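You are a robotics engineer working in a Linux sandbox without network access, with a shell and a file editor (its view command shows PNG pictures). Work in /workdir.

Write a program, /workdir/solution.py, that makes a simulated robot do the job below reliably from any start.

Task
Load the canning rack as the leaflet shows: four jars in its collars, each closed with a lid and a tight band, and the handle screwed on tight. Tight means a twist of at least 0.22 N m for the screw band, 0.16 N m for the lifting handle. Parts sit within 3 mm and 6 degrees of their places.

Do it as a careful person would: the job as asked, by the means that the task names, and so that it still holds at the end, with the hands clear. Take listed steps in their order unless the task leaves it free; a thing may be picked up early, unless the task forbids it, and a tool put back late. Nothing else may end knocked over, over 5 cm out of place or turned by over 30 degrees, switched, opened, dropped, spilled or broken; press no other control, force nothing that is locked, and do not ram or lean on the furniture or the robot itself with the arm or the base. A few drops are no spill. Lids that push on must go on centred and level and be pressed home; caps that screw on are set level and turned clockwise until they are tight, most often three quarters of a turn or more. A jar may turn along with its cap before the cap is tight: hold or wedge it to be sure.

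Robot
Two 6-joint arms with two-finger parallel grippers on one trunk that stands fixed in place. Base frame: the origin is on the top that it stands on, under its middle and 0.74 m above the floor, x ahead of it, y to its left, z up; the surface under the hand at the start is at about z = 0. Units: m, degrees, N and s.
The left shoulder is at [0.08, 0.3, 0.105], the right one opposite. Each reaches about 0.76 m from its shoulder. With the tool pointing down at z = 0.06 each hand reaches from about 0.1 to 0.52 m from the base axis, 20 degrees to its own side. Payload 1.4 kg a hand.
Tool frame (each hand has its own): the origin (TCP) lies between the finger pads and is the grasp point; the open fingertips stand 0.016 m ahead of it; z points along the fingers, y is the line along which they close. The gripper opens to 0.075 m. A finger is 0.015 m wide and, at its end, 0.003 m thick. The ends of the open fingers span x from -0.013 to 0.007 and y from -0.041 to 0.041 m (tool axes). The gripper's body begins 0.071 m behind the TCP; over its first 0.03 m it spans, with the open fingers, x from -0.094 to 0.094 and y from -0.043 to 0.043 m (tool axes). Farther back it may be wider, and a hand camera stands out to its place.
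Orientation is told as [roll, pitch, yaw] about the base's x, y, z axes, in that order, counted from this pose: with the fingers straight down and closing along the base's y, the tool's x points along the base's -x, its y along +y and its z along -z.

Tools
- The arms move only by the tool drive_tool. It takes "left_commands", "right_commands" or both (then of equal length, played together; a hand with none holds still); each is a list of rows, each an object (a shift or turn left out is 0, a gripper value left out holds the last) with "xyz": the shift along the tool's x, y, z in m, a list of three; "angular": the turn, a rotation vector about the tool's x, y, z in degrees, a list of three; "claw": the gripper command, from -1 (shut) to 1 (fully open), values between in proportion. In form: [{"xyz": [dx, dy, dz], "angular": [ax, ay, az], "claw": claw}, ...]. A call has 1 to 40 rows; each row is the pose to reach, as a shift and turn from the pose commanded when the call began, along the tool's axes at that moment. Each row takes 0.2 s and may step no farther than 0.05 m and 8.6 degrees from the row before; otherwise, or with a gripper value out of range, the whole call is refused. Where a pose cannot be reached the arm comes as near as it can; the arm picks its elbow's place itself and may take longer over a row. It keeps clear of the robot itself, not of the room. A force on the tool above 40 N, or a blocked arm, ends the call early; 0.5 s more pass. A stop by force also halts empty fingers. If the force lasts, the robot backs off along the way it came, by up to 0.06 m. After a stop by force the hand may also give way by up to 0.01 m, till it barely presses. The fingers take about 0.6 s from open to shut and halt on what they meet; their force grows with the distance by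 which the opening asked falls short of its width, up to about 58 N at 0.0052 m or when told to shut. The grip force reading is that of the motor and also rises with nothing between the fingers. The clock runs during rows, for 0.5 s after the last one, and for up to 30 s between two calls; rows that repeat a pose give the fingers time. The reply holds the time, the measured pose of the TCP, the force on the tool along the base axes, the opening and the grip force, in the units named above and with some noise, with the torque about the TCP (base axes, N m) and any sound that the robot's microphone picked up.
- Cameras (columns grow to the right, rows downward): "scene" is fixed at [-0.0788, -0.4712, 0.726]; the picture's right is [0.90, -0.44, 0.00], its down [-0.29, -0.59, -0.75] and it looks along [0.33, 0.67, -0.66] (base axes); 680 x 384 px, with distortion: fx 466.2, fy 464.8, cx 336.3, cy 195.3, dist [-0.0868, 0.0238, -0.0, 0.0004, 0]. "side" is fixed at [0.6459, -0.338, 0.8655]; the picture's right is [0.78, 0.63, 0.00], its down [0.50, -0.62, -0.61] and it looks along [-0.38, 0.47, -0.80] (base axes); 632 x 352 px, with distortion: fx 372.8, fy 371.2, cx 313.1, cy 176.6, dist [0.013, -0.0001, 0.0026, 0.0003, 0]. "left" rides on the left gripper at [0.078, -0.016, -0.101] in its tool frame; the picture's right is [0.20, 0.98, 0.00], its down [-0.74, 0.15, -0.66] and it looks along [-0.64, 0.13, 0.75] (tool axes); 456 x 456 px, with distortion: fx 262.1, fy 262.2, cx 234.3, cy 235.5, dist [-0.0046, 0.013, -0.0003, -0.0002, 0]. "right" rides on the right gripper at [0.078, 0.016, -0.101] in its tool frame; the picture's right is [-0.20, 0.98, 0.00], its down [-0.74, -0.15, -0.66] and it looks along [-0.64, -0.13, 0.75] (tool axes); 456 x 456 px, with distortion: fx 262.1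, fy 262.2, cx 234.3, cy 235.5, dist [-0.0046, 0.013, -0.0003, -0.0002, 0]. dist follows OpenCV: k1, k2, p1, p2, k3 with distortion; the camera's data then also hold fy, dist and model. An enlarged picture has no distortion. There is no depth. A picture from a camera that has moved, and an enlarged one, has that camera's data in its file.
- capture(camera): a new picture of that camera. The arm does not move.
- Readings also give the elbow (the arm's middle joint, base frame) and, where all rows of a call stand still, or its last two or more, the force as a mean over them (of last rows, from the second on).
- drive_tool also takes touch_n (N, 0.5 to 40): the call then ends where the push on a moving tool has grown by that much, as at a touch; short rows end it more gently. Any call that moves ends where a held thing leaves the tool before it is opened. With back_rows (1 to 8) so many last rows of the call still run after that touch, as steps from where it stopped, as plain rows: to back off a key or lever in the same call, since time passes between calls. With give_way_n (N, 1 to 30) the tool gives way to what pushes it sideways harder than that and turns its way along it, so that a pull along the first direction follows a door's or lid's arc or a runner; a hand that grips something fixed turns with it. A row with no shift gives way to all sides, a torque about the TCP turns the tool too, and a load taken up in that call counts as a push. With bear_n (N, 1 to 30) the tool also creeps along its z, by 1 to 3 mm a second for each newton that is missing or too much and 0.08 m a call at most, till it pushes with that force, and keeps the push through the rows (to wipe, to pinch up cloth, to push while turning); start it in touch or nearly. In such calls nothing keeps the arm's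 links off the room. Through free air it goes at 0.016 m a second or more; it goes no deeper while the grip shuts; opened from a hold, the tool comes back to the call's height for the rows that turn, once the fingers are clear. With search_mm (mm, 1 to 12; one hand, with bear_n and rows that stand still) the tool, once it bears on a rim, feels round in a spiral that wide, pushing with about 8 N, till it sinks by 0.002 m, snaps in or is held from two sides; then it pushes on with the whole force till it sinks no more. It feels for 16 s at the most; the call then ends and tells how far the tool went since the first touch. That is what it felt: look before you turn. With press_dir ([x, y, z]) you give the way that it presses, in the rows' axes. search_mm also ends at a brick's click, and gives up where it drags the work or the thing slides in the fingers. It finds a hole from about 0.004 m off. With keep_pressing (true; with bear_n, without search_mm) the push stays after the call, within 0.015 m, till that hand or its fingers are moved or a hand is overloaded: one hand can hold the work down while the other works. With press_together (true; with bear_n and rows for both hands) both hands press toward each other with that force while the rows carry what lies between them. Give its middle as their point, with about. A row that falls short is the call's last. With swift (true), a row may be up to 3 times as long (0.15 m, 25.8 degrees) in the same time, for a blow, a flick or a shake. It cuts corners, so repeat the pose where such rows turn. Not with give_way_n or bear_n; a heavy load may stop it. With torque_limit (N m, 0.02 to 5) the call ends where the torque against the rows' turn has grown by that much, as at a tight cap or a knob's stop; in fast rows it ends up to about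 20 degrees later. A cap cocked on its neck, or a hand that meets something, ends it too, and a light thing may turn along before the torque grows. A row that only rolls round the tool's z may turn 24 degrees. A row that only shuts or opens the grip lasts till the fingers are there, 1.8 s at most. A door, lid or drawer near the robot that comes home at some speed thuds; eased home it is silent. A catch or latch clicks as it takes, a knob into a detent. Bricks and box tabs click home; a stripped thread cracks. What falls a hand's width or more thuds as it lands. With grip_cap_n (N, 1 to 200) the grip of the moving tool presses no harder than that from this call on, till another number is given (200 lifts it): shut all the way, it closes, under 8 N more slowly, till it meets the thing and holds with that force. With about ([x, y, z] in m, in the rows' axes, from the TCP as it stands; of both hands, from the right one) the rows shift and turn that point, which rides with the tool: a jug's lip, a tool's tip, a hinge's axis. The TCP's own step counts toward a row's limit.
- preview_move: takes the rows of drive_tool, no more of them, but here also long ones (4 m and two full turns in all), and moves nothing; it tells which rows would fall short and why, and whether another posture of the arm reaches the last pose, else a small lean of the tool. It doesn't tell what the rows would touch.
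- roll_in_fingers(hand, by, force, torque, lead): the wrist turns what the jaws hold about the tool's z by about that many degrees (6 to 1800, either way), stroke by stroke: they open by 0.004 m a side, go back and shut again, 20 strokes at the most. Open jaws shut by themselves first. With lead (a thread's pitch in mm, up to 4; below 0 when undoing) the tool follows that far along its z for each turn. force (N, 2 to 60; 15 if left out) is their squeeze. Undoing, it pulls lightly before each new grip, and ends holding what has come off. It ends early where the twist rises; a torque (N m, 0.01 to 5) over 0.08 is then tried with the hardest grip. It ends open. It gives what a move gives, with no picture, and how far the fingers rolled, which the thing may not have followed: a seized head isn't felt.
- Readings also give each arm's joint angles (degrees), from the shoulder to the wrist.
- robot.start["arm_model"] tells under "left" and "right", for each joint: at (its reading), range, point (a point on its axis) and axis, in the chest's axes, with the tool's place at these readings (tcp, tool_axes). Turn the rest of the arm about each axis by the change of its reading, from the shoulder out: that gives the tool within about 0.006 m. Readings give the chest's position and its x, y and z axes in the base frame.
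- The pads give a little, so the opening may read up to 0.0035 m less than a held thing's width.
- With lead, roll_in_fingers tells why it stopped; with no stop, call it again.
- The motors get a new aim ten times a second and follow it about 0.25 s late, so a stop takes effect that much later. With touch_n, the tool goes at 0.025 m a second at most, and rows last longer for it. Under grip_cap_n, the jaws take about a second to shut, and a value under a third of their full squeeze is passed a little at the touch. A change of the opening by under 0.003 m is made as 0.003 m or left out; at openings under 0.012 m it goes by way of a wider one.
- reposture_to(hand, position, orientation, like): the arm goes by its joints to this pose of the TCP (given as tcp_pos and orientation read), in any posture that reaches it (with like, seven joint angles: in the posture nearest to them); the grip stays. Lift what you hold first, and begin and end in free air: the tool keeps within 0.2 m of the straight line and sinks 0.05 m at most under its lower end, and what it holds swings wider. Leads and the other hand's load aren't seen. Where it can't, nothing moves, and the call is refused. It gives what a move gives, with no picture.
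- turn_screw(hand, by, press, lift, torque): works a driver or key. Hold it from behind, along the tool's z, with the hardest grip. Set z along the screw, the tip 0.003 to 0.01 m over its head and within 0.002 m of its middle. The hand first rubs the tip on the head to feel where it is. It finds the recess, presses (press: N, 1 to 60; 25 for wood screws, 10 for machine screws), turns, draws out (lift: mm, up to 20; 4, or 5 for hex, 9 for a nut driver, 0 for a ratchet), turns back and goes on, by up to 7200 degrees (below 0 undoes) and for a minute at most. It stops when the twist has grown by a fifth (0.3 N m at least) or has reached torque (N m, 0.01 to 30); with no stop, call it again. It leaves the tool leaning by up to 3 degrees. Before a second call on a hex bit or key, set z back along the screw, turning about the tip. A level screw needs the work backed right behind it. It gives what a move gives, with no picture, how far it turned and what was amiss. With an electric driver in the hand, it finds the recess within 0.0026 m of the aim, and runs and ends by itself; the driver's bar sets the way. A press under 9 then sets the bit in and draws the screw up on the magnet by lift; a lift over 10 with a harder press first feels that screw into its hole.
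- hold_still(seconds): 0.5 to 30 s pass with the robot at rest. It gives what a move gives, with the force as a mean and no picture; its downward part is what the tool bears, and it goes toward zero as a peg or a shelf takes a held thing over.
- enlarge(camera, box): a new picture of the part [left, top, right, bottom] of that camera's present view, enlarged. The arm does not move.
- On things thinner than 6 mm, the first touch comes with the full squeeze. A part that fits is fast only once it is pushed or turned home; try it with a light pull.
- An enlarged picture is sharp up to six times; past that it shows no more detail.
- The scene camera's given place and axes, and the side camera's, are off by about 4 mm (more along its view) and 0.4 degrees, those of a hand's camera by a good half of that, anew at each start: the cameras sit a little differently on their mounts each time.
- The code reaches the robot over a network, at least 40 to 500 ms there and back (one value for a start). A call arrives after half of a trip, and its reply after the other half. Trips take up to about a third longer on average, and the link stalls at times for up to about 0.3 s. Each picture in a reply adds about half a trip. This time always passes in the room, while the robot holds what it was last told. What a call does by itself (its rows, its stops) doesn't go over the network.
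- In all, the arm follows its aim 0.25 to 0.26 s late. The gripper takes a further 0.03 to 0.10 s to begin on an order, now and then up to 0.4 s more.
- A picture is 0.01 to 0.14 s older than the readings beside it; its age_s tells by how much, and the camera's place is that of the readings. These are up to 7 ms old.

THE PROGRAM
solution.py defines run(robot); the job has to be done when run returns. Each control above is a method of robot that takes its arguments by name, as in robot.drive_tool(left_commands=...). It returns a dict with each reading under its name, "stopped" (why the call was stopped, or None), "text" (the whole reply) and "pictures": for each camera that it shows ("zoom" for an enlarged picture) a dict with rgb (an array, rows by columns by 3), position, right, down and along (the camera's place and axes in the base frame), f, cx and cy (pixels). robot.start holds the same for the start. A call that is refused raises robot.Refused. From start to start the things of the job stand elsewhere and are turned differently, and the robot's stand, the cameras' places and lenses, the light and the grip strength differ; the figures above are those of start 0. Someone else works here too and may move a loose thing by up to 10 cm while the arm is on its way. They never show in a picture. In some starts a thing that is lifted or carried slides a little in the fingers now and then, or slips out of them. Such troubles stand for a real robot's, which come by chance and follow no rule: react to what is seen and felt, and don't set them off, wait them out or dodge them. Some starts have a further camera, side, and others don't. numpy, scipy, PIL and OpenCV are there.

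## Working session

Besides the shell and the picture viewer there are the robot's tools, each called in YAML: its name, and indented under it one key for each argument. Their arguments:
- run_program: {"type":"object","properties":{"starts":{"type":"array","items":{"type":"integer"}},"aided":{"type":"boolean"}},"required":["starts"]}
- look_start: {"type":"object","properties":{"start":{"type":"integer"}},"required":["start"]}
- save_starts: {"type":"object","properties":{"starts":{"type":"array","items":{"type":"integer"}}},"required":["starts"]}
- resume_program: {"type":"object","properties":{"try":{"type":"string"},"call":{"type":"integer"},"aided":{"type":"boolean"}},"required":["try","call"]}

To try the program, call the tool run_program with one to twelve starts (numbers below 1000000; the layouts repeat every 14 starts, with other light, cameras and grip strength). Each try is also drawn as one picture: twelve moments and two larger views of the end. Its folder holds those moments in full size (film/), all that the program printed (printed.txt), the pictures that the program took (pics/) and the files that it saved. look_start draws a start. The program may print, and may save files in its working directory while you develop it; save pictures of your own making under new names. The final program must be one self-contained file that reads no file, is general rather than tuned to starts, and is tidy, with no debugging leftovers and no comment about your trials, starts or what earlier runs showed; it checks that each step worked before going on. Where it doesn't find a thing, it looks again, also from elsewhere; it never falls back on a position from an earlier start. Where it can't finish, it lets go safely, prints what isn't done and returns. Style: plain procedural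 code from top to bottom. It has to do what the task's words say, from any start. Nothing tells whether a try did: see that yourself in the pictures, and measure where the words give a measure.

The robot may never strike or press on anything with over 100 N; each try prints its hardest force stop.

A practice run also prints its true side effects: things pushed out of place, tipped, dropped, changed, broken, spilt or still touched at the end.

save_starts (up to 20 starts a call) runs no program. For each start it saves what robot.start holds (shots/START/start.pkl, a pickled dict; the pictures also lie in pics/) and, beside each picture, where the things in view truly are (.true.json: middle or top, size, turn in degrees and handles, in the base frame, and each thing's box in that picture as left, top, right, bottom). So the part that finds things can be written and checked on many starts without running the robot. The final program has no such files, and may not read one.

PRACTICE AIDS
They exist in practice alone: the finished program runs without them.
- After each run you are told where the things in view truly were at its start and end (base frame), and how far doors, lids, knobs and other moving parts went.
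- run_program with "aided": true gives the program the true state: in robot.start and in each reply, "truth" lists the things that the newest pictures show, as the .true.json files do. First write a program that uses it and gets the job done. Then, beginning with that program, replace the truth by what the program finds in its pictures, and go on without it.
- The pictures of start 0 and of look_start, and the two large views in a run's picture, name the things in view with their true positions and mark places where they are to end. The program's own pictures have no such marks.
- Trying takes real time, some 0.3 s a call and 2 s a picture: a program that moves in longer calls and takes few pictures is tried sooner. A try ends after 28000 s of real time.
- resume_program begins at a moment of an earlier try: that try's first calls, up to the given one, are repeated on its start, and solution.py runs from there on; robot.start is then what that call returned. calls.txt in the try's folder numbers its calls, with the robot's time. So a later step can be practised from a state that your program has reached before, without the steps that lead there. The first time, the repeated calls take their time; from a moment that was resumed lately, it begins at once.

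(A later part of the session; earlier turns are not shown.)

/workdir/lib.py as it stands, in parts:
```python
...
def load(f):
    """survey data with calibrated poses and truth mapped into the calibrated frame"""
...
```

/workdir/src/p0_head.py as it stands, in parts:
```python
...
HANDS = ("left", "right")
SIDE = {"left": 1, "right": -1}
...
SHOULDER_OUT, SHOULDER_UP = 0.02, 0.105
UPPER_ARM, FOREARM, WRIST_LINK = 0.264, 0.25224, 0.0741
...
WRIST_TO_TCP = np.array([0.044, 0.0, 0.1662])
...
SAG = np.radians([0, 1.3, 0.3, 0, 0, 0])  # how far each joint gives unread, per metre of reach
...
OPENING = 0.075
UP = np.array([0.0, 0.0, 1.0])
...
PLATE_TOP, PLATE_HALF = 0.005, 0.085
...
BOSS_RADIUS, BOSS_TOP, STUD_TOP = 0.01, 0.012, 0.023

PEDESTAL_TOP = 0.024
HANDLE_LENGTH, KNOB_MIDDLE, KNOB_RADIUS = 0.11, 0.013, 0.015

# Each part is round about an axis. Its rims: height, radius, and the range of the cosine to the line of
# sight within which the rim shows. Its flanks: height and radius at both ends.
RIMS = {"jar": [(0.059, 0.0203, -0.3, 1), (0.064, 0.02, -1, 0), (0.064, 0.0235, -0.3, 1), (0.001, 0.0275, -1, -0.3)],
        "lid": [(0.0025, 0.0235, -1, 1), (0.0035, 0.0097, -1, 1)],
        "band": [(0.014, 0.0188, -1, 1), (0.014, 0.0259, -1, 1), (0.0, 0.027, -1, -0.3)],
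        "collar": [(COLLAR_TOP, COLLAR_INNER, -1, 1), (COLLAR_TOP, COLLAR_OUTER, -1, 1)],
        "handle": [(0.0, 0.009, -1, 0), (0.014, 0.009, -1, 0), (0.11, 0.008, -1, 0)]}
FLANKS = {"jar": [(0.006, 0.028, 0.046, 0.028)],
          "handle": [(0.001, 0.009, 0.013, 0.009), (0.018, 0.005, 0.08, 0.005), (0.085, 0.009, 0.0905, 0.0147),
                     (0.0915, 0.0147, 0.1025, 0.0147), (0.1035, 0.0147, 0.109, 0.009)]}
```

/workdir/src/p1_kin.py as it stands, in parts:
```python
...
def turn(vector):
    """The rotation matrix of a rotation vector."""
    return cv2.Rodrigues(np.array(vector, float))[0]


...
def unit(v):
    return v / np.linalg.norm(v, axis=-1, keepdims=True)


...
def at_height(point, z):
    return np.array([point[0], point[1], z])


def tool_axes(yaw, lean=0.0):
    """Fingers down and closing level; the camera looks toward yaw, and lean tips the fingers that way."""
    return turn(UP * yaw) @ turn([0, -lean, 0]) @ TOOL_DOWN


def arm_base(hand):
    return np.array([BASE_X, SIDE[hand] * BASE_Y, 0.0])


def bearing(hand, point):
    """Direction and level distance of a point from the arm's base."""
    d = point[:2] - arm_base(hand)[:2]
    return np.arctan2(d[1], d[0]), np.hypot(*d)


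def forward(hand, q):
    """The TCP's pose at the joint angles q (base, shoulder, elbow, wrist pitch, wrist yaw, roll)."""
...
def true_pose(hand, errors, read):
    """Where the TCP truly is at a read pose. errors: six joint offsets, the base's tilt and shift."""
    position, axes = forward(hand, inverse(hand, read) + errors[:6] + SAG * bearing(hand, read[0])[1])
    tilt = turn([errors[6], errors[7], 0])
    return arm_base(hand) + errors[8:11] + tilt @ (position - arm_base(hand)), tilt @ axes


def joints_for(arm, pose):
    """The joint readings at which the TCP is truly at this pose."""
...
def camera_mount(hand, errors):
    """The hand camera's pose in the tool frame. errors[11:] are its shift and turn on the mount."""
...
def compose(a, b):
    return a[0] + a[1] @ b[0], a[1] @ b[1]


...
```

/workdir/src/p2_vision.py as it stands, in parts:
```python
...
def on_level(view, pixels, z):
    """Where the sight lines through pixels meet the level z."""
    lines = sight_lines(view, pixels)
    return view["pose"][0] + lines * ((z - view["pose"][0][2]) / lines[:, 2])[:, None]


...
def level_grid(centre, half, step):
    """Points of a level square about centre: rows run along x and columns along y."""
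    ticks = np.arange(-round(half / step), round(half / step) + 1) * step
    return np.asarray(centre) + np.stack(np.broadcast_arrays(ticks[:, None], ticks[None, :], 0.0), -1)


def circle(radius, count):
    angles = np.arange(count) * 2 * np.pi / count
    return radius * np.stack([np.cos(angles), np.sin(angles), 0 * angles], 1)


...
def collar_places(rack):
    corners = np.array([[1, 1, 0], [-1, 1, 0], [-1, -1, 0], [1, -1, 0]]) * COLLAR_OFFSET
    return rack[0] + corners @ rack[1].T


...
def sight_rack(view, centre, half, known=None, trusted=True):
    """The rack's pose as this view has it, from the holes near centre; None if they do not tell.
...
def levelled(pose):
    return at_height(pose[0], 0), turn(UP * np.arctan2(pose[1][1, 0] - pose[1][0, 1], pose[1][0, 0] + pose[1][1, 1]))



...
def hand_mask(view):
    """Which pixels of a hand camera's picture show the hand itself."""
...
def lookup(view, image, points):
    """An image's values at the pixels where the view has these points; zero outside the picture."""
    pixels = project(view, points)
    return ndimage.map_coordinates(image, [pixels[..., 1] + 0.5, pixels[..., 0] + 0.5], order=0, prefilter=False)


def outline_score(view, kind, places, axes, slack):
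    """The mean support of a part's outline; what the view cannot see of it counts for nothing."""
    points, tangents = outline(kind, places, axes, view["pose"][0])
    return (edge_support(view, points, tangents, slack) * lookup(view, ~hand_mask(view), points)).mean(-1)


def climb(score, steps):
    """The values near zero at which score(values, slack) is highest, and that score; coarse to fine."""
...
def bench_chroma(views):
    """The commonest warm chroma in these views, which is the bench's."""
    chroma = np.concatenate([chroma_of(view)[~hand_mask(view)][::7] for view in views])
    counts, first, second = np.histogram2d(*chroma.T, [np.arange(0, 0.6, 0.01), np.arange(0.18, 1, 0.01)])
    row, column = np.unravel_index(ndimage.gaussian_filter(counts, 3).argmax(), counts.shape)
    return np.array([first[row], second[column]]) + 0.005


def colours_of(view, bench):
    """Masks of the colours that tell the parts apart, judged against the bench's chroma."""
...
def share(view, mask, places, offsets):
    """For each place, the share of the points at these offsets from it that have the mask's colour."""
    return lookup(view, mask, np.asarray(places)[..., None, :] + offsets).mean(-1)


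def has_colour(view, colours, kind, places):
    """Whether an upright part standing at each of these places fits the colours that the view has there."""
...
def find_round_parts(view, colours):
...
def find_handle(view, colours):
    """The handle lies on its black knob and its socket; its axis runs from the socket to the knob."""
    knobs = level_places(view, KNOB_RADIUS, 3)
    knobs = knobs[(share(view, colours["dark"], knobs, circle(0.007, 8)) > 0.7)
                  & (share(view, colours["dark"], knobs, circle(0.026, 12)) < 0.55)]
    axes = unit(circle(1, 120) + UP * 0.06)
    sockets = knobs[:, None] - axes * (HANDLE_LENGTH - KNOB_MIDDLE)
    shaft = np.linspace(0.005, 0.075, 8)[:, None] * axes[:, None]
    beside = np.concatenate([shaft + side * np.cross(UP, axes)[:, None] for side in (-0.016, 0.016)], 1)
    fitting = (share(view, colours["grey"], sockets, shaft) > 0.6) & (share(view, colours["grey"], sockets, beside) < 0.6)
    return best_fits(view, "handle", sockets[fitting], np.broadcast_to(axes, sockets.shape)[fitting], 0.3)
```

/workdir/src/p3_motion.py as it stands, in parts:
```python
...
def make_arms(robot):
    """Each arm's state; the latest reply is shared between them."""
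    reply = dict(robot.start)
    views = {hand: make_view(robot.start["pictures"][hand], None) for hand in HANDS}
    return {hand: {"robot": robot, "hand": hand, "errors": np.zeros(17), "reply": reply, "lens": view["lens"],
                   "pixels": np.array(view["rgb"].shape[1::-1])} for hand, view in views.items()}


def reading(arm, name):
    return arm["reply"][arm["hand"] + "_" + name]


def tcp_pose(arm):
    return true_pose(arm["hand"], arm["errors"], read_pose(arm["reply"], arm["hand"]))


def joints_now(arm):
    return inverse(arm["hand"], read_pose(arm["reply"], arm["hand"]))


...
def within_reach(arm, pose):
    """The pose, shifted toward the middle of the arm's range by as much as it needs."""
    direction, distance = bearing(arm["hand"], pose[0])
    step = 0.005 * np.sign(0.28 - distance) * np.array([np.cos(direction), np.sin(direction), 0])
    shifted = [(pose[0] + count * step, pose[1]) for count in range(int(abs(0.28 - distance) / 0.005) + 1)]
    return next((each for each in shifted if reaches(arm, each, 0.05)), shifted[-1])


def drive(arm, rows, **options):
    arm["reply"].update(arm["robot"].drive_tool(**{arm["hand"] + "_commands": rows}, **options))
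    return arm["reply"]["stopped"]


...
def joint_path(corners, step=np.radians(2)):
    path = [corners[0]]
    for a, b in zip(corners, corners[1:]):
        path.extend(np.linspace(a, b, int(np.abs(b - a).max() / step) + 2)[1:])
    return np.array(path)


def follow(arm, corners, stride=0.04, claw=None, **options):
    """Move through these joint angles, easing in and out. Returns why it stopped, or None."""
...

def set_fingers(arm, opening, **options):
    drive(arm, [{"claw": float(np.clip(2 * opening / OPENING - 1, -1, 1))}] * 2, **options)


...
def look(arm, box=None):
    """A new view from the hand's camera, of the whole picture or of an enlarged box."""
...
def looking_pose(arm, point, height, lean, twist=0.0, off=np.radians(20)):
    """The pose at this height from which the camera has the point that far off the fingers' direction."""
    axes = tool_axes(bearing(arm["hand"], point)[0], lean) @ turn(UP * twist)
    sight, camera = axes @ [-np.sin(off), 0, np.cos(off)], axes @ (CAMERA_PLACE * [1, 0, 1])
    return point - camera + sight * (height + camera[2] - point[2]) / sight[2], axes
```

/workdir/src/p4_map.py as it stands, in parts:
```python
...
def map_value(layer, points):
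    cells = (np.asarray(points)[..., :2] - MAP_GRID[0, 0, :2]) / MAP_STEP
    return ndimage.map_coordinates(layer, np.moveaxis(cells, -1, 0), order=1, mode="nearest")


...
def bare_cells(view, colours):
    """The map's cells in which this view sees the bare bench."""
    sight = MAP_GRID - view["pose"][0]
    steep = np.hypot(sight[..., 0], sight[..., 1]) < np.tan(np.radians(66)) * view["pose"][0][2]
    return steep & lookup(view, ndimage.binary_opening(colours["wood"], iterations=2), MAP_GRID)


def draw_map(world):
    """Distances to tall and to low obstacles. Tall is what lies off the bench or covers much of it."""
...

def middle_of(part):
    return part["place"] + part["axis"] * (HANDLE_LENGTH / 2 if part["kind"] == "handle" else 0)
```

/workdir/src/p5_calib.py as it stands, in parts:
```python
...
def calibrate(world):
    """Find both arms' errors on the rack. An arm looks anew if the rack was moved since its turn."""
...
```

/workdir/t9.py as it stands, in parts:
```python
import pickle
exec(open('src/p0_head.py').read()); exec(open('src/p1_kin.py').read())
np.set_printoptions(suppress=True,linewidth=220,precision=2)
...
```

View /workdir/tmp/a.png

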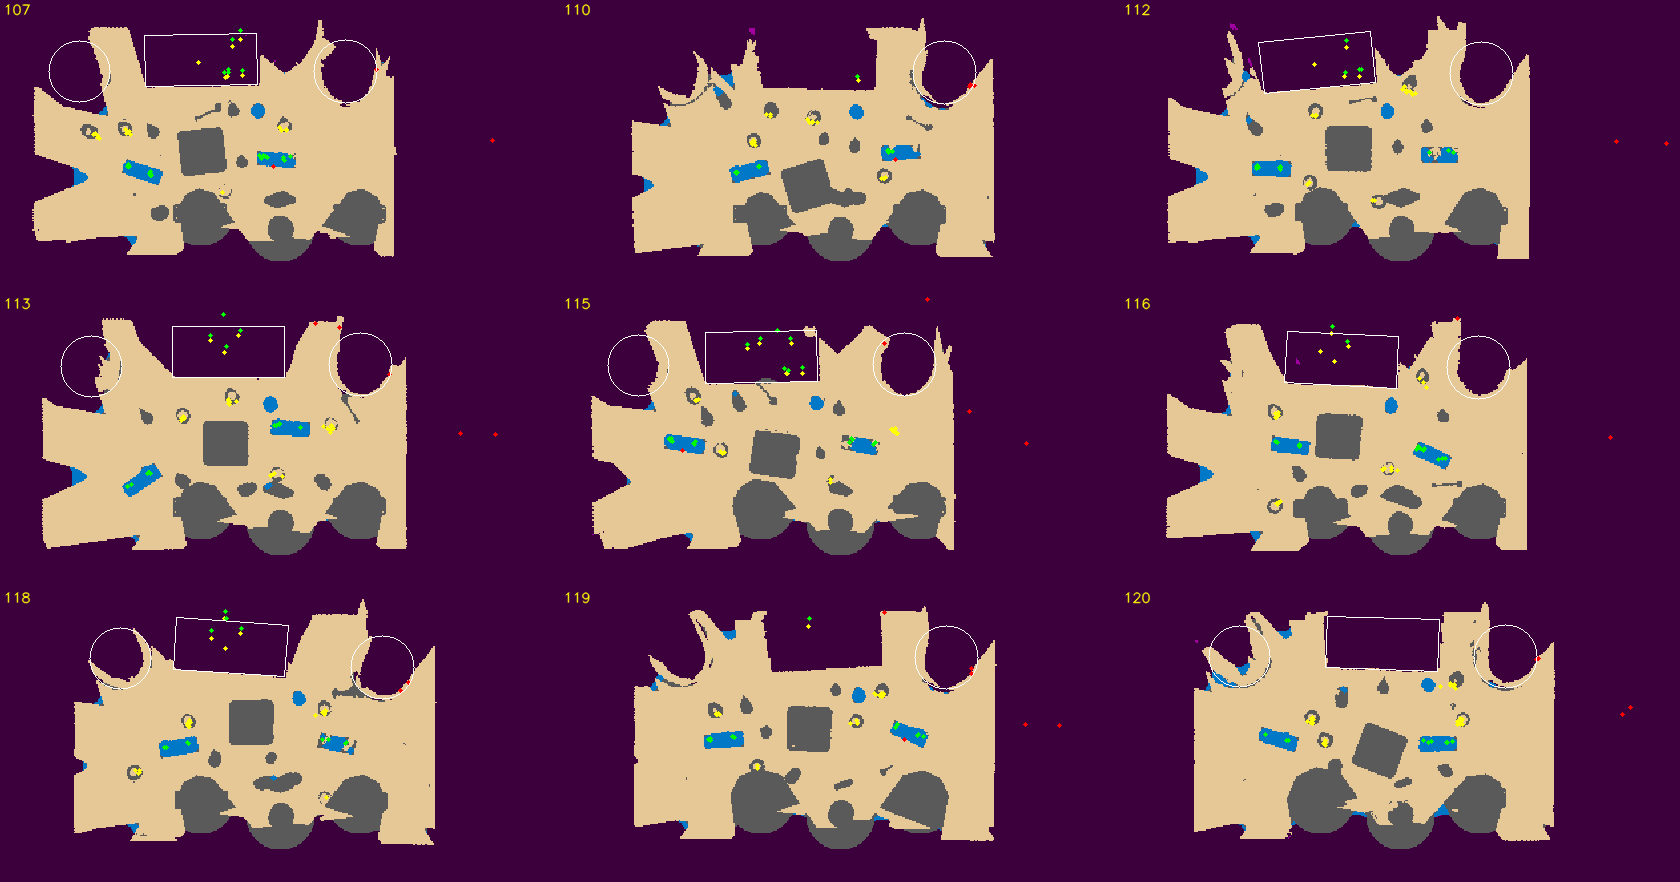

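```bash
cd /workdir
ls runs/019_start3 runs/025_start8 | head -40; for d in runs/019_start3 runs/025_start8; do f=$(ls $d/*.py | head -1); echo "== $f"; awk '/^def run\(robot\)/{p=1} p' $f | cut -c1-260; done; cut -c1-230 runs/019_start3/log.txt | tail -22
```

```text
runs/019_start3:
calls.txt
film
film.png
log.txt
pics
printed.txt
solution.py

runs/025_start8:
calls.txt
film
film.png
log.txt
out.pkl
pics
printed.txt
solution.py
== runs/019_start3/solution.py
def run(robot):
    L=make_arm(robot,'left'); L['errors'],rack=pickle.load(open('/workdir/runs/007_start3/cal.pkl','rb'))
    drive(L,[{}])
    cols=sorted(collar_places(rack),key=lambda c:-bearing('left',c)[1]); col=cols[0]
    ya=bearing('left',col)[0]+np.radians(70)
    for n,(P,S) in enumerate(((30,0),(30,4),(30,8),(30,12))):
        set_fingers(L,0.066); home=(at_height(col,0.0725),tool_axes(ya)); settle(L,home); set_fingers(L,0)
        drive(L,[{}]*6,bear_n=P); status(L,'borne %d %g'%(P,S))
        def cmd(spin,s):
            A=tool_axes(ya-np.radians(spin)); return forward('left',pushing('left',joints_for(L,(home[0],A)),A[:,0]*s))
        last=np.zeros(2)
        for goal in ((0,S),(12,S),(24,S),(36,S),(36,0)):
            drive(L,[row_to(cmd(*last),cmd(*(last+(goal-last)*f))) for f in np.arange(1,7)/6],bear_n=P if goal[1] or not goal[0] or S==0 else 15); last=np.array(goal,float); status(L,str(goal))
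            log('    Ftool',np.array(reading(L,'contact_force'))@tcp_pose(L)[1]); rel(robot,col)
            if L['reply']['stopped']: break
        drive(L,[{}]*6,bear_n=2); status(L,'eased')
        gauge(L); rel(robot,col)
        k=near(robot.capture(camera='scene'),'currant jelly jar',col); col=at_height(k['centre'],0)
== runs/025_start8/solution.py
def run(robot):
    L=make_arm(robot,'left'); R=make_arm(robot,'right')
    L['errors'],R['errors'],rack=pickle.load(open('/workdir/runs/020_start8/cal.pkl','rb'))
    b=bearing('left',rack[0])[0]; z=0.109; c=rack[0]+[0.0005,0.0005,0]
    def regrip(cap):
        set_fingers(L,0.046)
        A=tool_axes(b+np.radians(100)); drive(L,about_rows(L,c,b+np.radians(100)-b-wrap(yaw_now(L)-b),step=8)); settle(L,(at_height(c,z)+0.003*A[:,0],A),0.001,3); set_fingers(L,0,grip_cap_n=cap); status(L,'grip'); hrel(L,rack[0])
    for stroke in range(5):
        regrip(30)
        s=drive(L,about_rows(L,c,np.radians(-195)),bear_n=12,torque_limit=0.16); status(L,'turn'); hrel(L,rack[0])
        if s: break
    regrip(200)
    for lim in (0.16,0.22,0.3,0.4):
        s=drive(L,about_rows(L,c,np.radians(-30),step=2),bear_n=25,torque_limit=lim); status(L,f'turn {lim}'); hrel(L,rack[0])
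        set_fingers(L,0.04); status(L,'open'); hrel(L,rack[0]); A=tool_axes(yaw_now(L)); settle(L,(at_height(c,z)+0.003*A[:,0],A),0.001,3); set_fingers(L,0); status(L,'grip')
    keep('t0',look(L,[170,90,310,230])); zoom_scene(robot,rack[0],50,'s2')
eased t 287.3 tcp [285.11 188.72  69.14] tilt [-0.88 -0.29] F [-2.5, 1.6, 4.3] M [-0.02, -0.14, 0.05] w 0.0516 g 48.4 None {}
      GAUGE -63.5 [-63.0, -63.0, -63.0, -64.0, -63.0, -64.0, -64.0, -64.0] tilt 0 0 [0.287, 0.188, 0.064] [0.287, 0.188, 0.036]
      rel -64.0 band [0.287, 0.188, 0.064] 49.0 0 jar [0.287, 0.188, 0.036] 113.0 0 rack [0.25, 0.242, 0.012] -100.0 0
borne 30 12 t 305.0 tcp [283.71 187.99  66.68] tilt [-0.41 -0.53] F [2.5, 3.5, 26.8] M [0.31, 0.02, 0.0] w 0.0529 g 54.1 None {}
(0, 12) t 306.9 tcp [266.18 172.7   67.5 ] tilt [-4.73 -5.16] F [6.7, 5.7, 23.0] M [0.4, -0.28, -0.16] w 0.0529 g 54.2 None {}
    Ftool [ -5.91  -0.75 -23.89]
      rel -63.0 band [0.27, 0.172, 0.064] 46.0 0 jar [0.27, 0.172, 0.036] 109.0 0 rack [0.235, 0.227, 0.012] -102.0 0
(12, 12) t 308.9 tcp [255.88 167.8   65.78] tilt [-7.78 -6.59] F [8.9, 3.9, 27.2] M [0.48, 0.0, 0.25] w 0.0529 g 53.4 None {}
    Ftool [ -4.54  -2.42 -28.42]
      rel -63.0 band [0.262, 0.167, 0.065] 39.0 1 jar [0.262, 0.167, 0.036] 102.0 1 rack [0.23, 0.224, 0.012] -104.0 0
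(24, 12) t 311.1 tcp [254.82 168.87  64.24] tilt [-7.83 -5.96] F [10.3, 4.3, 31.4] M [0.3, -0.12, 0.28] w 0.0532 g 53.9 None {}
    Ftool [ -5.75  -1.54 -32.79]
      rel -64.0 band [0.261, 0.167, 0.065] 27.0 1 jar [0.262, 0.167, 0.036] 91.0 1 rack [0.23, 0.224, 0.012] -104.0 0
(36, 12) t 313.1 tcp [253.54 170.95  64.49] tilt [-8.05 -5.29] F [11.0, -0.1, 32.8] M [0.31, -0.18, 0.33] w 0.0532 g 54.2 None {}
    Ftool [ -5.4   -4.53 -33.87]
      rel -63.0 band [0.26, 0.168, 0.065] 17.0 2 jar [0.261, 0.168, 0.037] 80.0 2 rack [0.23, 0.224, 0.012] -104.0 0
(36, 0) t 315.2 tcp [263.78 172.42  67.77] tilt [-6.37 -5.07] F [-4.9, -5.0, 12.5] M [0.12, 0.05, 0.06] w 0.0532 g 54.4 None {}
    Ftool [  7.26  -4.79 -11.39]
      rel -63.0 band [0.263, 0.17, 0.065] 14.0 1 jar [0.263, 0.169, 0.037] 77.0 1 rack [0.229, 0.224, 0.012] -104.0 0
eased t 317.2 tcp [269.23 178.32  68.36] tilt [-4.73 -3.29] F [-4.3, -2.8, 3.6] M [-0.1, 0.15, 0.07] w 0.0532 g 53.9 None {}
      GAUGE -63.625 [-63.0, -63.0, -63.0, -64.0, -64.0, -64.0, -64.0, -64.0] tilt 0 0 [0.273, 0.178, 0.064] [0.273, 0.178, 0.036]
      rel -64.0 band [0.273, 0.178, 0.064] 9.0 0 jar [0.273, 0.178, 0.036] 73.0 0 rack [0.236, 0.232, 0.012] -102.0 0
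```

```bash
cd /workdir; grep -v Ftool runs/019_start3/log.txt | head -44 | cut -c1-150 | grep -E "^\(|borne|GAUGE|eased" | sed 's/ w 0.*//; s/tilt 0.*//' ; cut -c1-150 runs/025_start8/log.txt | grep -E "^turn|rel" | tail -16 | sed 's/ w 0.*//'; for d in runs/008_start3 runs/009_start3; do awk '/^def run\(robot\)/{p=1} p' $d/solution.py | grep -n -E "bear_n|torque" | cut -c1-220; done
```

```text
borne 30 0 t 217.8 tcp [286.27 190.34  66.29] tilt [-0.52 -0.86] F [2.5, 3.4, 23.7] M [0.18, -0.12, 0.1]
(0, 0) t 219.7 tcp [285.59 189.85  64.26] tilt [-0.67 -0.99] F [3.8, 4.2, 31.0] M [0.4, 0.05, 0.01]
(12, 0) t 221.8 tcp [285.06 189.99  64.08] tilt [-1.05 -0.84] F [4.6, 0.6, 30.1] M [0.59, 0.09, 0.22]
(24, 0) t 223.8 tcp [285.05 190.11  64.12] tilt [-0.58 -0.39] F [3.1, 1.7, 30.0] M [0.44, 0.07, 0.28]
(36, 0) t 225.8 tcp [284.77 190.67  63.83] tilt [-0.86 -0.41] F [2.4, 1.7, 28.6] M [0.29, -0.27, 0.21]
(36, 0) t 227.9 tcp [284.66 190.86  63.74] tilt [-0.86 -0.39] F [4.3, 0.8, 33.1] M [0.45, -0.23, 0.1]
eased t 230.0 tcp [287.3  190.15  69.1 ] tilt [-0.46 -0.52] F [-2.6, 0.4, 4.2] M [0.0, -0.08, 0.02]
      GAUGE -62.375 [-63.0, -62.0, -62.0, -62.0, -62.0, -62.0, -63.0, -63.0] 
borne 30 4 t 246.5 tcp [284.53 189.91  66.53] tilt [-0.04 -0.2 ] F [2.9, 2.0, 26.2] M [0.38, 0.17, -0.07]
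(0, 4) t 248.4 tcp [283.1  187.89  65.57] tilt [-0.39 -1.01] F [6.3, 6.0, 31.3] M [0.44, 0.13, -0.14]
(12, 4) t 250.4 tcp [282.6  187.54  64.39] tilt [-0.7  -0.65] F [7.7, 5.7, 31.5] M [0.43, 0.06, 0.2]
(24, 4) t 252.5 tcp [281.58 188.82  64.65] tilt [-0.94 -0.56] F [4.7, 4.0, 25.1] M [0.15, -0.3, 0.23]
(36, 4) t 254.5 tcp [281.42 189.24  64.18] tilt [-0.97 -0.17] F [8.9, 2.8, 31.0] M [-0.05, -0.11, 0.22]
(36, 0) t 256.6 tcp [286.03 189.43  68.69] tilt [-0.37 -0.33] F [0.2, 0.7, 14.7] M [0.05, -0.35, 0.01]
eased t 258.7 tcp [286.23 189.33  69.39] tilt [-0.37 -0.34] F [-3.7, 1.0, 3.9] M [-0.03, -0.2, 0.04]
      GAUGE -63.0 [-63.0, -63.0, -63.0, -63.0, -63.0, -63.0, -63.0, -63.0] 
borne 30 8 t 275.2 tcp [285.62 189.3   66.76] tilt [ 0.09 -0.34] F [3.1, 2.8, 26.3] M [0.27, 0.09, -0.05]
(0, 8) t 277.0 tcp [281.41 187.56  64.43] tilt [-0.71 -0.49] F [9.7, 8.0, 31.3] M [0.43, 0.1, -0.16]
(12, 8) t 279.1 tcp [279.68 186.93  64.46] tilt [-1.74 -0.47] F [6.6, 7.0, 28.2] M [0.37, -0.15, 0.3]
(24, 8) t 281.1 tcp [278.66 187.67  64.36] tilt [-1.62 -0.14] F [10.0, 6.4, 28.1] M [0.19, -0.07, 0.25]
(36, 8) t 283.2 tcp [278.49 188.52  64.4 ] tilt [-1.6   0.07] F [8.9, 3.1, 28.6] M [0.2, -0.24, 0.26]
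(36, 0) t 285.2 tcp [284.83 188.93  68.54] tilt [-0.77 -0.28] F [-1.9, 1.2, 13.7] M [0.01, -0.4, 0.13]
eased t 287.3 tcp [285.11 188.72  69.14] tilt [-0.88 -0.29] F [-2.5, 1.6, 4.3] M [-0.02, -0.14, 0.05]
      GAUGE -63.5 [-63.0, -63.0, -63.0, -64.0, -63.0, -64.0, -64.0, -64.0] 
borne 30 12 t 305.0 tcp [283.71 187.99  66.68] tilt [-0.41 -0.53] F [2.5, 3.5, 26.8] M [0.31, 0.02, 0.0]
(0, 12) t 306.9 tcp [266.18 172.7   67.5 ] tilt [-4.73 -5.16] F [6.7, 5.7, 23.0] M [0.4, -0.28, -0.16]
      rel 33.0 handle [0.234, 0.079, 0.067] -78.0 0 rack [0.235, 0.079, 0.012] -111.0 0 toolyaw 48.046709132514096
turn t 272.0 tcp [230.89  79.42 108.63] tilt [-0.3  -0.61] F [2.4, -2.1, 2.9] M [-0.07, -0.02, -0.18]
      rel -41.0 handle [0.234, 0.078, 0.067] -151.0 0 rack [0.234, 0.078, 0.012] -110.0 0 toolyaw -25.665762041143825
      rel -41.0 handle [0.234, 0.078, 0.067] -151.0 0 rack [0.234, 0.078, 0.012] -110.0 0 toolyaw 48.15996068043747
turn 0.16 t 281.5 tcp [231.17  75.57 108.65] tilt [-0.07 -0.69] F [-3.4, 4.3, -0.2] M [-0.27, -0.2, -0.01]
      rel -42.0 handle [0.233, 0.078, 0.067] -151.0 0 rack [0.233, 0.078, 0.012] -109.0 0 toolyaw 47.5245825838209
      rel -42.0 handle [0.233, 0.078, 0.067] -151.0 0 rack [0.233, 0.078, 0.012] -109.0 0 toolyaw 47.440068675640205
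turn 0.22 t 287.0 tcp [230.37  75.01 108.3 ] tilt [-0.39 -1.01] F [0.5, -0.4, 0.2] M [-0.26, -0.12, 0.0]
      rel -42.0 handle [0.232, 0.077, 0.067] -150.0 0 rack [0.232, 0.077, 0.012] -108.0 0 toolyaw 46.50024706859626
      rel -42.0 handle [0.232, 0.077, 0.067] -150.0 0 rack [0.232, 0.077, 0.012] -108.0 0 toolyaw 46.30576043047032
turn 0.3 t 294.4 tcp [231.26  76.3  107.26] tilt [-0.43 -1.49] F [2.6, 0.3, 11.6] M [0.07, -0.12, -0.08]
      rel -47.0 handle [0.232, 0.077, 0.067] -155.0 0 rack [0.232, 0.077, 0.012] -108.0 0 toolyaw 37.48101759445129
      rel -48.0 handle [0.232, 0.077, 0.067] -156.0 0 rack [0.232, 0.077, 0.012] -108.0 0 toolyaw 37.685991294074455
turn 0.4 t 301.8 tcp [231.38  76.33 107.51] tilt [-0.27 -1.39] F [4.1, -0.9, 9.4] M [0.08, -0.05, -0.1]
      rel -53.0 handle [0.232, 0.077, 0.067] -161.0 0 rack [0.232, 0.077, 0.012] -108.0 0 toolyaw 29.487980451578792
      rel -53.0 handle [0.232, 0.077, 0.067] -161.0 0 rack [0.232, 0.077, 0.012] -108.0 0 toolyaw 29.390355044295976
15:    drive(L,[{}]*8,bear_n=5); status(L,'borne'); log(L['reply']['text']); both(robot,col); keep('b3',look(L,[130,70,340,280]))
18:        drive(L,spin_rows(L,col,y0-np.radians(50)*k,y0-np.radians(50)*(k+1),z,z),bear_n=5,torque_limit=0.3); status(L,'turned'); both(robot,col)
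11:        drive(L,[{}]*4,bear_n=press); status(L,'borne'); both(robot,col)
14:            drive(L,spin_rows(L,col,y0-np.radians(25)*k,y0-np.radians(25)*(k+1),z,z,5),bear_n=press,torque_limit=0.4); status(L,'turned'); both(robot,col)
```

```bash
cd /workdir; python3 - <<'E'
p='src/p0_head.py'; s=open(p).read()
s=s.replace('''PEDESTAL_TOP = 0.024
''','''PEDESTAL_TOP = 0.024
RADIUS = {"collar": 0.033, "jar": 0.028, "lid": 0.0235, "band": 0.027}
HEIGHT = {"collar": 0.025, "jar": 0.064, "lid": 0.004, "band": 0.014}
SEAT = {"collar": 0.0, "jar": 0.004, "lid": 0.066, "band": 0.057, "handle": 0.012}  # height of the foot when in place
THREAD_TRAVEL = 0.005

# How each part is held: how high up on it, how far ahead of the TCP, the opening beforehand, force, width.
GRIPS = {"jar": {"height": 0.04, "ahead": 0.005, "opening": 0.075, "force": 25, "width": 0.0555},
         "lid": {"height": 0.002, "ahead": 0.007, "opening": 0.066, "force": 12, "width": 0.0455},
         "band": {"height": 0.007, "ahead": 0.0095, "opening": 0.072, "force": 25, "width": 0.053},
         "handle": {"height": 0.045, "ahead": 0.006, "opening": 0.036, "force": 30, "width": 0.009},
         "knob": {"height": 0.097, "ahead": 0.001, "opening": 0.056, "force": 30, "width": 0.029}}
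''')
s=s.replace("SAG = ","JOINT_STIFFNESS = np.array([160, 200, 160, 14, 12, 8.0])\nSAG = ")
open(p,'w').write(s)

p='src/p2_vision.py'; s=open(p).read()
s=s.replace('''    fitting = (share(view, colours["grey"], sockets, shaft) > 0.6) & (share(view, colours["grey"], sockets, beside) < 0.6)
''','''    fitting = (share(view, colours["grey"], sockets, shaft) > 0.6) & (share(view, colours["wood"], sockets, beside) > 0.3)
''')
open(p,'w').write(s)

p='src/p3_motion.py'; s=open(p).read()
s=s.replace('''"pixels": np.array(view["rgb"].shape[1::-1])}''','''"pixels": np.array(view["rgb"].shape[1::-1]), "held": None}''')
open(p,'w').write(s)

p='src/p4_map.py'; s=open(p).read()
s=s[:s.index("def middle_of")]+'''def middle_of(part):
    return part["place"] + part["axis"] * (HANDLE_LENGTH / 2 if part["kind"] == "handle" else 0)


def apart(a, b):
    return np.hypot(*(np.asarray(a) - b)[:2])


def over_rack(world, point, margin=0.0):
    return np.abs(((point - world["rack"][0]) @ world["rack"][1])[:2]).max() < PLATE_HALF + margin


def clashes(a, b):
    """Whether two sightings must be of one and the same thing."""
    kinds = {a["kind"], b["kind"]}
    return apart(middle_of(a), middle_of(b)) < (0.04 if "handle" not in kinds or len(kinds) == 1 else 0.025)


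def is_gone(view, colours, part):
    """Whether the view shows the part's place well, and no such part in it."""
    around = part["place"] + circle(0.03, 8) + UP * 0.02
    if np.linalg.norm(part["place"] - view["pose"][0]) > 0.36 or not lookup(view, ~hand_mask(view), around).all():
        return False
    if part["kind"] == "handle":
        return share(view, colours["wood"], part["place"], np.linspace(0, 0.1, 8)[:, None] * part["axis"]) > 0.6
    top = circle(RADIUS[part["kind"]] - 0.005, 12) + UP * 0.8 * HEIGHT[part["kind"]]
    other = colours["wood"] | colours["grey"] if part["kind"] == "lid" else colours["wood"]
    return share(view, other, part["place"], top) > 0.8 and not has_colour(view, colours, part["kind"], part["place"])


def note_parts(world, view):
    """Bring the list of loose parts up to date with what this view shows."""
    colours = colours_of(view, world["chroma"][view["hand"]])
    parts = [part for part in world["parts"] if not is_gone(view, colours, part)]
    eye = view["pose"][0]
    for part in find_round_parts(view, colours) + find_handle(view, colours):
        middle = middle_of(part)
        behind_load = any(top != "collar" for top in world["load"]) and over_rack(
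            world, middle + (eye - middle) * (0.07 - middle[2]) / (eye[2] - middle[2]), 0.01)
        if over_rack(world, middle) or behind_load or map_value(world["bare"] * 1.0, middle + circle(0.05, 24)).mean() < 0.25:
            continue
        part["merit"] = part["score"] * min(1, 0.3 / np.linalg.norm(middle - eye))
        if all(part["merit"] > other["merit"] for other in parts if clashes(part, other)):
            parts = [other for other in parts if not clashes(part, other)] + [part]
    world["parts"] = parts


def note_bench(world, view):
    world["bare"] |= bare_cells(view, colours_of(view, world["chroma"][view["hand"]]))


def forget(world, part):
    world["parts"] = [other for other in world["parts"] if other is not part]


def slot_foot(world, slot, kind):
    return collar_places(world["rack"])[slot] + UP * SEAT[kind]


# ---------------------------------------------------------------- keeping clear

def hand_balls(hand, opening):
    """Balls (x, y, z, radius) that cover the hand, in the tool frame."""
    balls = [[x, y, -0.076, 0.017] for x in (-0.084, -0.046, -0.008) for y in (-0.032, 0, 0.032)]
    balls += [[-0.044, 0, z, 0.032] for z in (-0.11, -0.15, -0.19)]
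    balls += [[0.076, -0.016 * SIDE[hand], -0.108, 0.024], [0.04, 0, -0.125, 0.02], [0.0, 0, -0.125, 0.02]]
    for part in np.linspace(0, 1, 7):
        radius = 0.002 + 0.012 * part
        for x in np.linspace(-0.006 - 0.078 * part, 0.007 - radius, 2 + int(3 * part)):
            balls += [[x, side * (opening / 2 + radius), 0.014 - 0.072 * part, radius] for side in (-1, 1)]
    return np.array(balls)


def part_balls(part):
    """Balls that cover the underside of a part."""
    if part["kind"] == "handle":
        return np.array([[*(part["place"] + part["axis"] * along), radius] for along, radius in
                         ((0.007, 0.01), (0.03, 0.006), (0.05, 0.006), (0.07, 0.006), (0.097, 0.016))])
    across = unit(np.cross(part["axis"], [0, 1, 0.01]))
    frame = np.array([across, np.cross(part["axis"], across), part["axis"]])
    return np.c_[part["place"] + (circle(RADIUS[part["kind"]] - 0.006, 8) + UP * 0.006) @ frame, np.full(8, 0.006)]


def moved_part(pose, part):
    return {**part, "place": pose[0] + pose[1] @ part["place"], "axis": pose[1] @ part["axis"]}


def tool_balls(arm, opening=None, held=None):
    balls = hand_balls(arm["hand"], reading(arm, "gripper_width") if opening is None else opening)
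    held = held or arm["held"]
    return balls if held is None else np.r_[balls, part_balls(held)]


def arm_balls(arm, q, balls):
    """The tool's balls, then the wrist motor's, then eight for the arm's links, in the base frame."""
    hand = arm["hand"]
    position, axes = true_pose(hand, arm["errors"], forward(hand, q))
    q = q + arm["errors"][:6]
    wrist = position - axes @ WRIST_TO_TCP
    motor = wrist + axes @ turn(-UP * q[5]) @ [-0.052, 0, -0.016]
    swing = turn(UP * q[0])
    shoulder = arm_base(hand) + arm["errors"][8:11] + swing @ [SHOULDER_OUT, 0, SHOULDER_UP]
    elbow = shoulder + swing @ [np.sin(q[1]), 0, np.cos(q[1])] * UPPER_ARM
    knuckle = wrist - swing @ [np.sin(q[1:4].sum()), 0, np.cos(q[1:4].sum())] * WRIST_LINK
    links = np.r_[np.linspace(knuckle, elbow, 4), np.linspace(elbow, shoulder, 5)[1:]]
    return np.r_[np.c_[position + balls[:, :3] @ axes.T, balls[:, 3]], [[*motor, 0.048]], np.c_[links, np.full(8, 0.048)]]


def other_arm(world, arm):
    return world["arms"]["left" if arm["hand"] == "right" else "right"]


def obstacles_for(world, arm, spare=None):
    """Posts (x, y, radius, top) for all that stands about but at the point spare, and the other arm's balls."""
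    posts = [[0, 0, 0.05, 1]] + [[*arm_base(hand)[:2], 0.05, 0.15] for hand in HANDS]
    for part in world["parts"]:
        if spare is not None and apart(middle_of(part), spare) < 0.025:
            continue
        if part["kind"] == "handle":
            posts += [[x, y, radius, z + radius] for x, y, z, radius in part_balls(part)]
        else:
            posts.append([*part["place"][:2], RADIUS[part["kind"]], part["place"][2] + HEIGHT[part["kind"]]])
    if world["rack"] is not None:
        tall = SEAT["handle"] + HANDLE_LENGTH + THREAD_TRAVEL
        rack = [[*world["rack"][0][:2], 0.016, tall if world["handle_on"] else STUD_TOP]]
        for place, top in zip(collar_places(world["rack"]), world["load"]):
            rack += [[*place[:2], 0.046, PLATE_TOP], [*place[:2], RADIUS["collar"], HEIGHT["collar"]],
                     [*place[:2], RADIUS["jar"], SEAT[top] + HEIGHT[top]]]
        posts += [post for post in rack if spare is None or apart(post[:2], spare[:2]) > 0.02]
    other = other_arm(world, arm)
    return np.array(posts), arm_balls(other, joints_now(other), tool_balls(other))


def ball_gap(a, b):
    return (np.linalg.norm(a[:, None, :3] - b[:, :3], axis=2) - a[:, None, 3] - b[:, 3]).min()


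def gaps(world, obstacles, balls):
    """The least gaps to the things near by, to the tall things, and to the robot's links."""
    posts, other = obstacles
    hand, radius = balls[:-8, :3], balls[:-8, 3]
    out = np.linalg.norm(hand[:, None, :2] - posts[:, :2], axis=2) - posts[:, 2]
    up = hand[:, 2:] - posts[:, 3]
    to_posts = np.hypot(np.maximum(out, 0), np.maximum(up, 0)) + np.minimum(np.maximum(out, up), 0)
    to_low = np.maximum(map_value(world["to_low"], hand), hand[:, 2] - 0.008) + 0.005
    return ((np.minimum(to_posts.min(1), to_low) - radius).min(), (map_value(world["to_tall"], hand) - radius).min(),
            min(ball_gap(balls, other) - 0.015, ball_gap(balls[:-9], balls[-4:])))


def crowding(world, obstacles, balls):
    """A cost that is zero with room to spare and about four at a touch."""
    near, tall, links = gaps(world, obstacles, balls)
    return 4 * max(1 - near / 0.012, 0) ** 2 + 2 * max(1 - tall / 0.04, 0) + 4 * max(1 - links / 0.015, 0) ** 2


def stance(hand, swing, radius, z, lean):
    """A pose given by the degrees that the arm swings outward, its distance from the base, height and lean."""
    direction = SIDE[hand] * np.radians(swing)
    return (arm_base(hand) + [radius * np.cos(direction), radius * np.sin(direction), z],
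            tool_axes(direction, np.radians(lean)))


def drawn_in(arm, pose, radius, z):
    """The pose drawn in to at most that radius and raised to at least that height."""
    direction, distance = bearing(arm["hand"], pose[0])
    position = pose[0] - max(distance - radius, 0) * np.array([np.cos(direction), np.sin(direction), 0])
    return within_reach(arm, (at_height(position, max(position[2], z)), pose[1]))


def go_to(world, arm, pose, opening=None):
    """Move to a pose in free air by the clearest of a few ways."""
    obstacles, balls = obstacles_for(world, arm), tool_balls(arm, opening)
    start, goal = joints_now(arm), joints_for(arm, pose)
    ways = [[goal]]
    for radius, z in ((0.3, 0.15), (0.22, 0.17)):
        first, last = (joints_for(arm, drawn_in(arm, each, radius, z)) for each in (tcp_pose(arm), pose))
        ways += [[first, goal], [last, goal], [first, last, goal]]

    def cost(way):
        path = joint_path([start] + way, np.radians(4))
        places = [arm_balls(arm, q, balls) for q in path]
        lengths = [np.linalg.norm(b[:, :3] - a[:, :3], axis=1).max() for a, b in zip(places, places[1:])]
        costs = [crowding(world, obstacles, each) + 20 * max(0.085 - (each[:-8, 2] - each[:-8, 3]).min(), 0) for each in places]
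        return np.dot(lengths, 0.5 + np.add(costs[1:], costs[:-1]) / 2) + 100 * (min(map(joint_room, way)) < 0)

    claw = None if opening is None else claw_for(opening)
    stopped = follow(arm, min(ways, key=cost), 0.03 if arm["held"] else 0.04, claw)
    if stopped and not arm["held"]:
        raise RuntimeError(f"the {arm['hand']} arm was stopped on its way ({stopped})")
    return stopped


def over_bench(world, arm, pose):
    """Whether the hand at this pose is well clear of the walls and of all else that is tall."""
    balls = arm_balls(arm, joints_for(arm, pose), tool_balls(arm))[:-8]
    return (map_value(world["to_tall"], balls[:, :3]) - balls[:, 3]).min() > 0.015


def park(world, arm):
    """Draw the arm in and swing it outward as far as there is room."""
    poses = [stance(arm["hand"], swing, 0.16, 0.17, 10) for swing in (80, 65, 50, 35, 20, 0)]
    pose = next((each for each in poses if over_bench(world, arm, each)), poses[-1])
    if np.linalg.norm(tcp_pose(arm)[0] - pose[0]) > 0.05:
        go_to(world, arm, pose)


def travel(world, arm, pose, opening=None):
    """Park the other arm, then go to a pose."""
    park(world, other_arm(world, arm))
    return go_to(world, arm, pose, opening)
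'''
open(p,'w').write(s)

p='src/p3_motion.py'; s=open(p).read()
s=s.replace('''def set_fingers(arm, opening, **options):
    drive(arm, [{"claw": float(np.clip(2 * opening / OPENING - 1, -1, 1))}] * 2, **options)''','''def claw_for(opening):
    return float(np.clip(2 * opening / OPENING - 1, -1, 1))


def set_fingers(arm, opening, **options):
    drive(arm, [{"claw": claw_for(opening)}] * 2, **options)''')
open(p,'w').write(s)
E
cat > src/p6_survey.py <<'E'


# ---------------------------------------------------------------- surveying the bench

def look_from(world, arm, pose):
    travel(world, arm, pose, OPENING)
    view = look(arm)
    world["views"].append(view)
    if world["calibrated"]:
        note_bench(world, view)
        note_parts(world, view)
    else:
        world["chroma"][arm["hand"]] = bench_chroma([each for each in world["views"] if each["hand"] == arm["hand"]])
        note_bench(world, view)
    draw_map(world)


def survey(world, arm, inner, outer):
    """Look from near the arm's base and from farther out, at these swings; outward only where there is room."""
    stances = [(swing, [(0.15, 0.16, 5)]) for swing in inner]
    stances += [(swing, [(0.33 + min(swing + 45, 0) / 700, 0.17, 10), (0.28, 0.2, 20), (0.22, 0.22, 30)]) for swing in outer]
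    for swing, choices in stances:
        poses = [stance(arm["hand"], swing, *choice) for choice in choices]
        poses = [pose for pose in poses if swing <= 0 or over_bench(world, arm, pose)]
        if poses:
            look_from(world, arm, poses[0])


def first_sight_of_rack(world):
    for view in world["views"]:
        seen = sight_rack(view, on_level(view, [[view["lens"][0, 2], view["lens"][1, 2] / 2]], 0)[0], 0.2)
        if seen:
            yield levelled(seen)


def get_bearings(world):
    """Find the rack, calibrate both arms on it, and map the bench and the loose parts."""
    for shift in (0, 12, -12):
        for arm in world["arms"].values():
            survey(world, arm, [], [shift, shift - 35, shift - 60])
            survey(world, arm, np.add([-75, -38, 0, 25, 50, 75, 100], shift), [])
        seen = list(first_sight_of_rack(world))
        if seen:
            world["rack"] = seen[-1]
            if calibrate(world):
                break
    else:
        raise RuntimeError("the rack was not found")
    world["calibrated"] = True
    world["bare"][:] = False
    for view in world["views"]:
        arm = world["arms"][view["hand"]]
        view["pose"] = compose(true_pose(arm["hand"], arm["errors"], view["read"]), camera_mount(arm["hand"], arm["errors"]))
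        note_bench(world, view)
    for view in world["views"]:
        note_parts(world, view)
    draw_map(world)
    for arm in world["arms"].values():
        survey(world, arm, [], [30, 60, 90])


def loose_parts(world, kind, count):
    """The likeliest loose parts of a kind, that many at most; the bench is searched again if there are none."""
    for arm, shift in [(arm, shift) for shift in (15, 0, 8) for arm in world["arms"].values()] + [(None, None)]:
        parts = sorted((part for part in world["parts"] if part["kind"] == kind), key=lambda part: -part["merit"])
        if parts or arm is None:
            return parts[:count]
        survey(world, arm, np.add([90, 55, 20, -15, -50, -85], shift), np.add([-65, -35, -5, 25, 55, 80], shift))


# ---------------------------------------------------------------- keeping track of the rack

def rack_score(world, view, shifts, twists, slack):
    """How well the view bears out the tops in the four collars, with the rack shifted and twisted."""
    total = 0
    for slot, top in enumerate(world["load"]):
        arm = slot_foot(world, slot, top) - world["rack"][0]
        places = world["rack"][0] + shifts + arm + np.multiply.outer(twists, np.cross(UP, arm))
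        total = total + outline_score(view, top, places, UP, slack) / 4
    return total


def track_rack(world, view):
    """Follow a small move of the rack."""
    def score(values, slack):
        return rack_score(world, view, values * [1, 1, 0], values[:, 2], slack)

    values, best = climb(score, np.array([0.0015, 0.0015, 0.01]))
    if best > 0.2:
        world["rack"] = world["rack"][0] + values * [1, 1, 0], turn(UP * values[2]) @ world["rack"][1]


def seek_rack(world, view):
    """Search the view widely for the rack with its load. Returns whether it was found."""
    step = 0.002
    grid = level_grid(world["rack"][0], 0.2, step)
    layers = {top: np.array([outline_score(view, top, row + UP * SEAT[top], UP, 2.0) for row in grid.reshape(67, -1, 3)])
              .reshape(grid.shape[:2]) for top in set(world["load"])}
    choices = []
    for twist in np.radians(np.arange(-44, 45, 2)):
        axes = turn(UP * twist) @ world["rack"][1]
        scores = np.sort([ndimage.shift(layers[top], -place[:2] / step, order=1)
                          for top, place in zip(world["load"], collar_places((np.zeros(3), axes)))], 0)
        best = np.unravel_index(scores.sum(0).argmax(), grid.shape[:2])
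        choices.append((scores.sum(0)[best], scores[1][best], grid[best], axes))
    _, third_best, place, axes = max(choices, key=lambda choice: choice[0])
    if third_best < 0.25:
        return False
    world["rack"] = place, axes
    track_rack(world, view)
    return True


def find_rack_again(world, arm):
    """Look for the rack from above, and from round about where it last stood."""
    direction = bearing(arm["hand"], world["rack"][0])[0]
    for offset in np.r_[np.zeros((1, 3)), circle(0.07, 6)] @ turn(UP * direction).T:
        lean = np.radians(np.clip(140 * (bearing(arm["hand"], world["rack"][0] + offset)[1] - 0.22), 15, 45))
        height = 0.19 if arm["held"] and arm["held"]["kind"] == "handle" else 0.17
        travel(world, arm, within_reach(arm, looking_pose(arm, world["rack"][0] + offset, height, lean, 0, np.radians(15))))
        if seek_rack(world, look(arm)):
            return
    raise RuntimeError("the rack was lost from sight")
E
```

```text
(no output)
```

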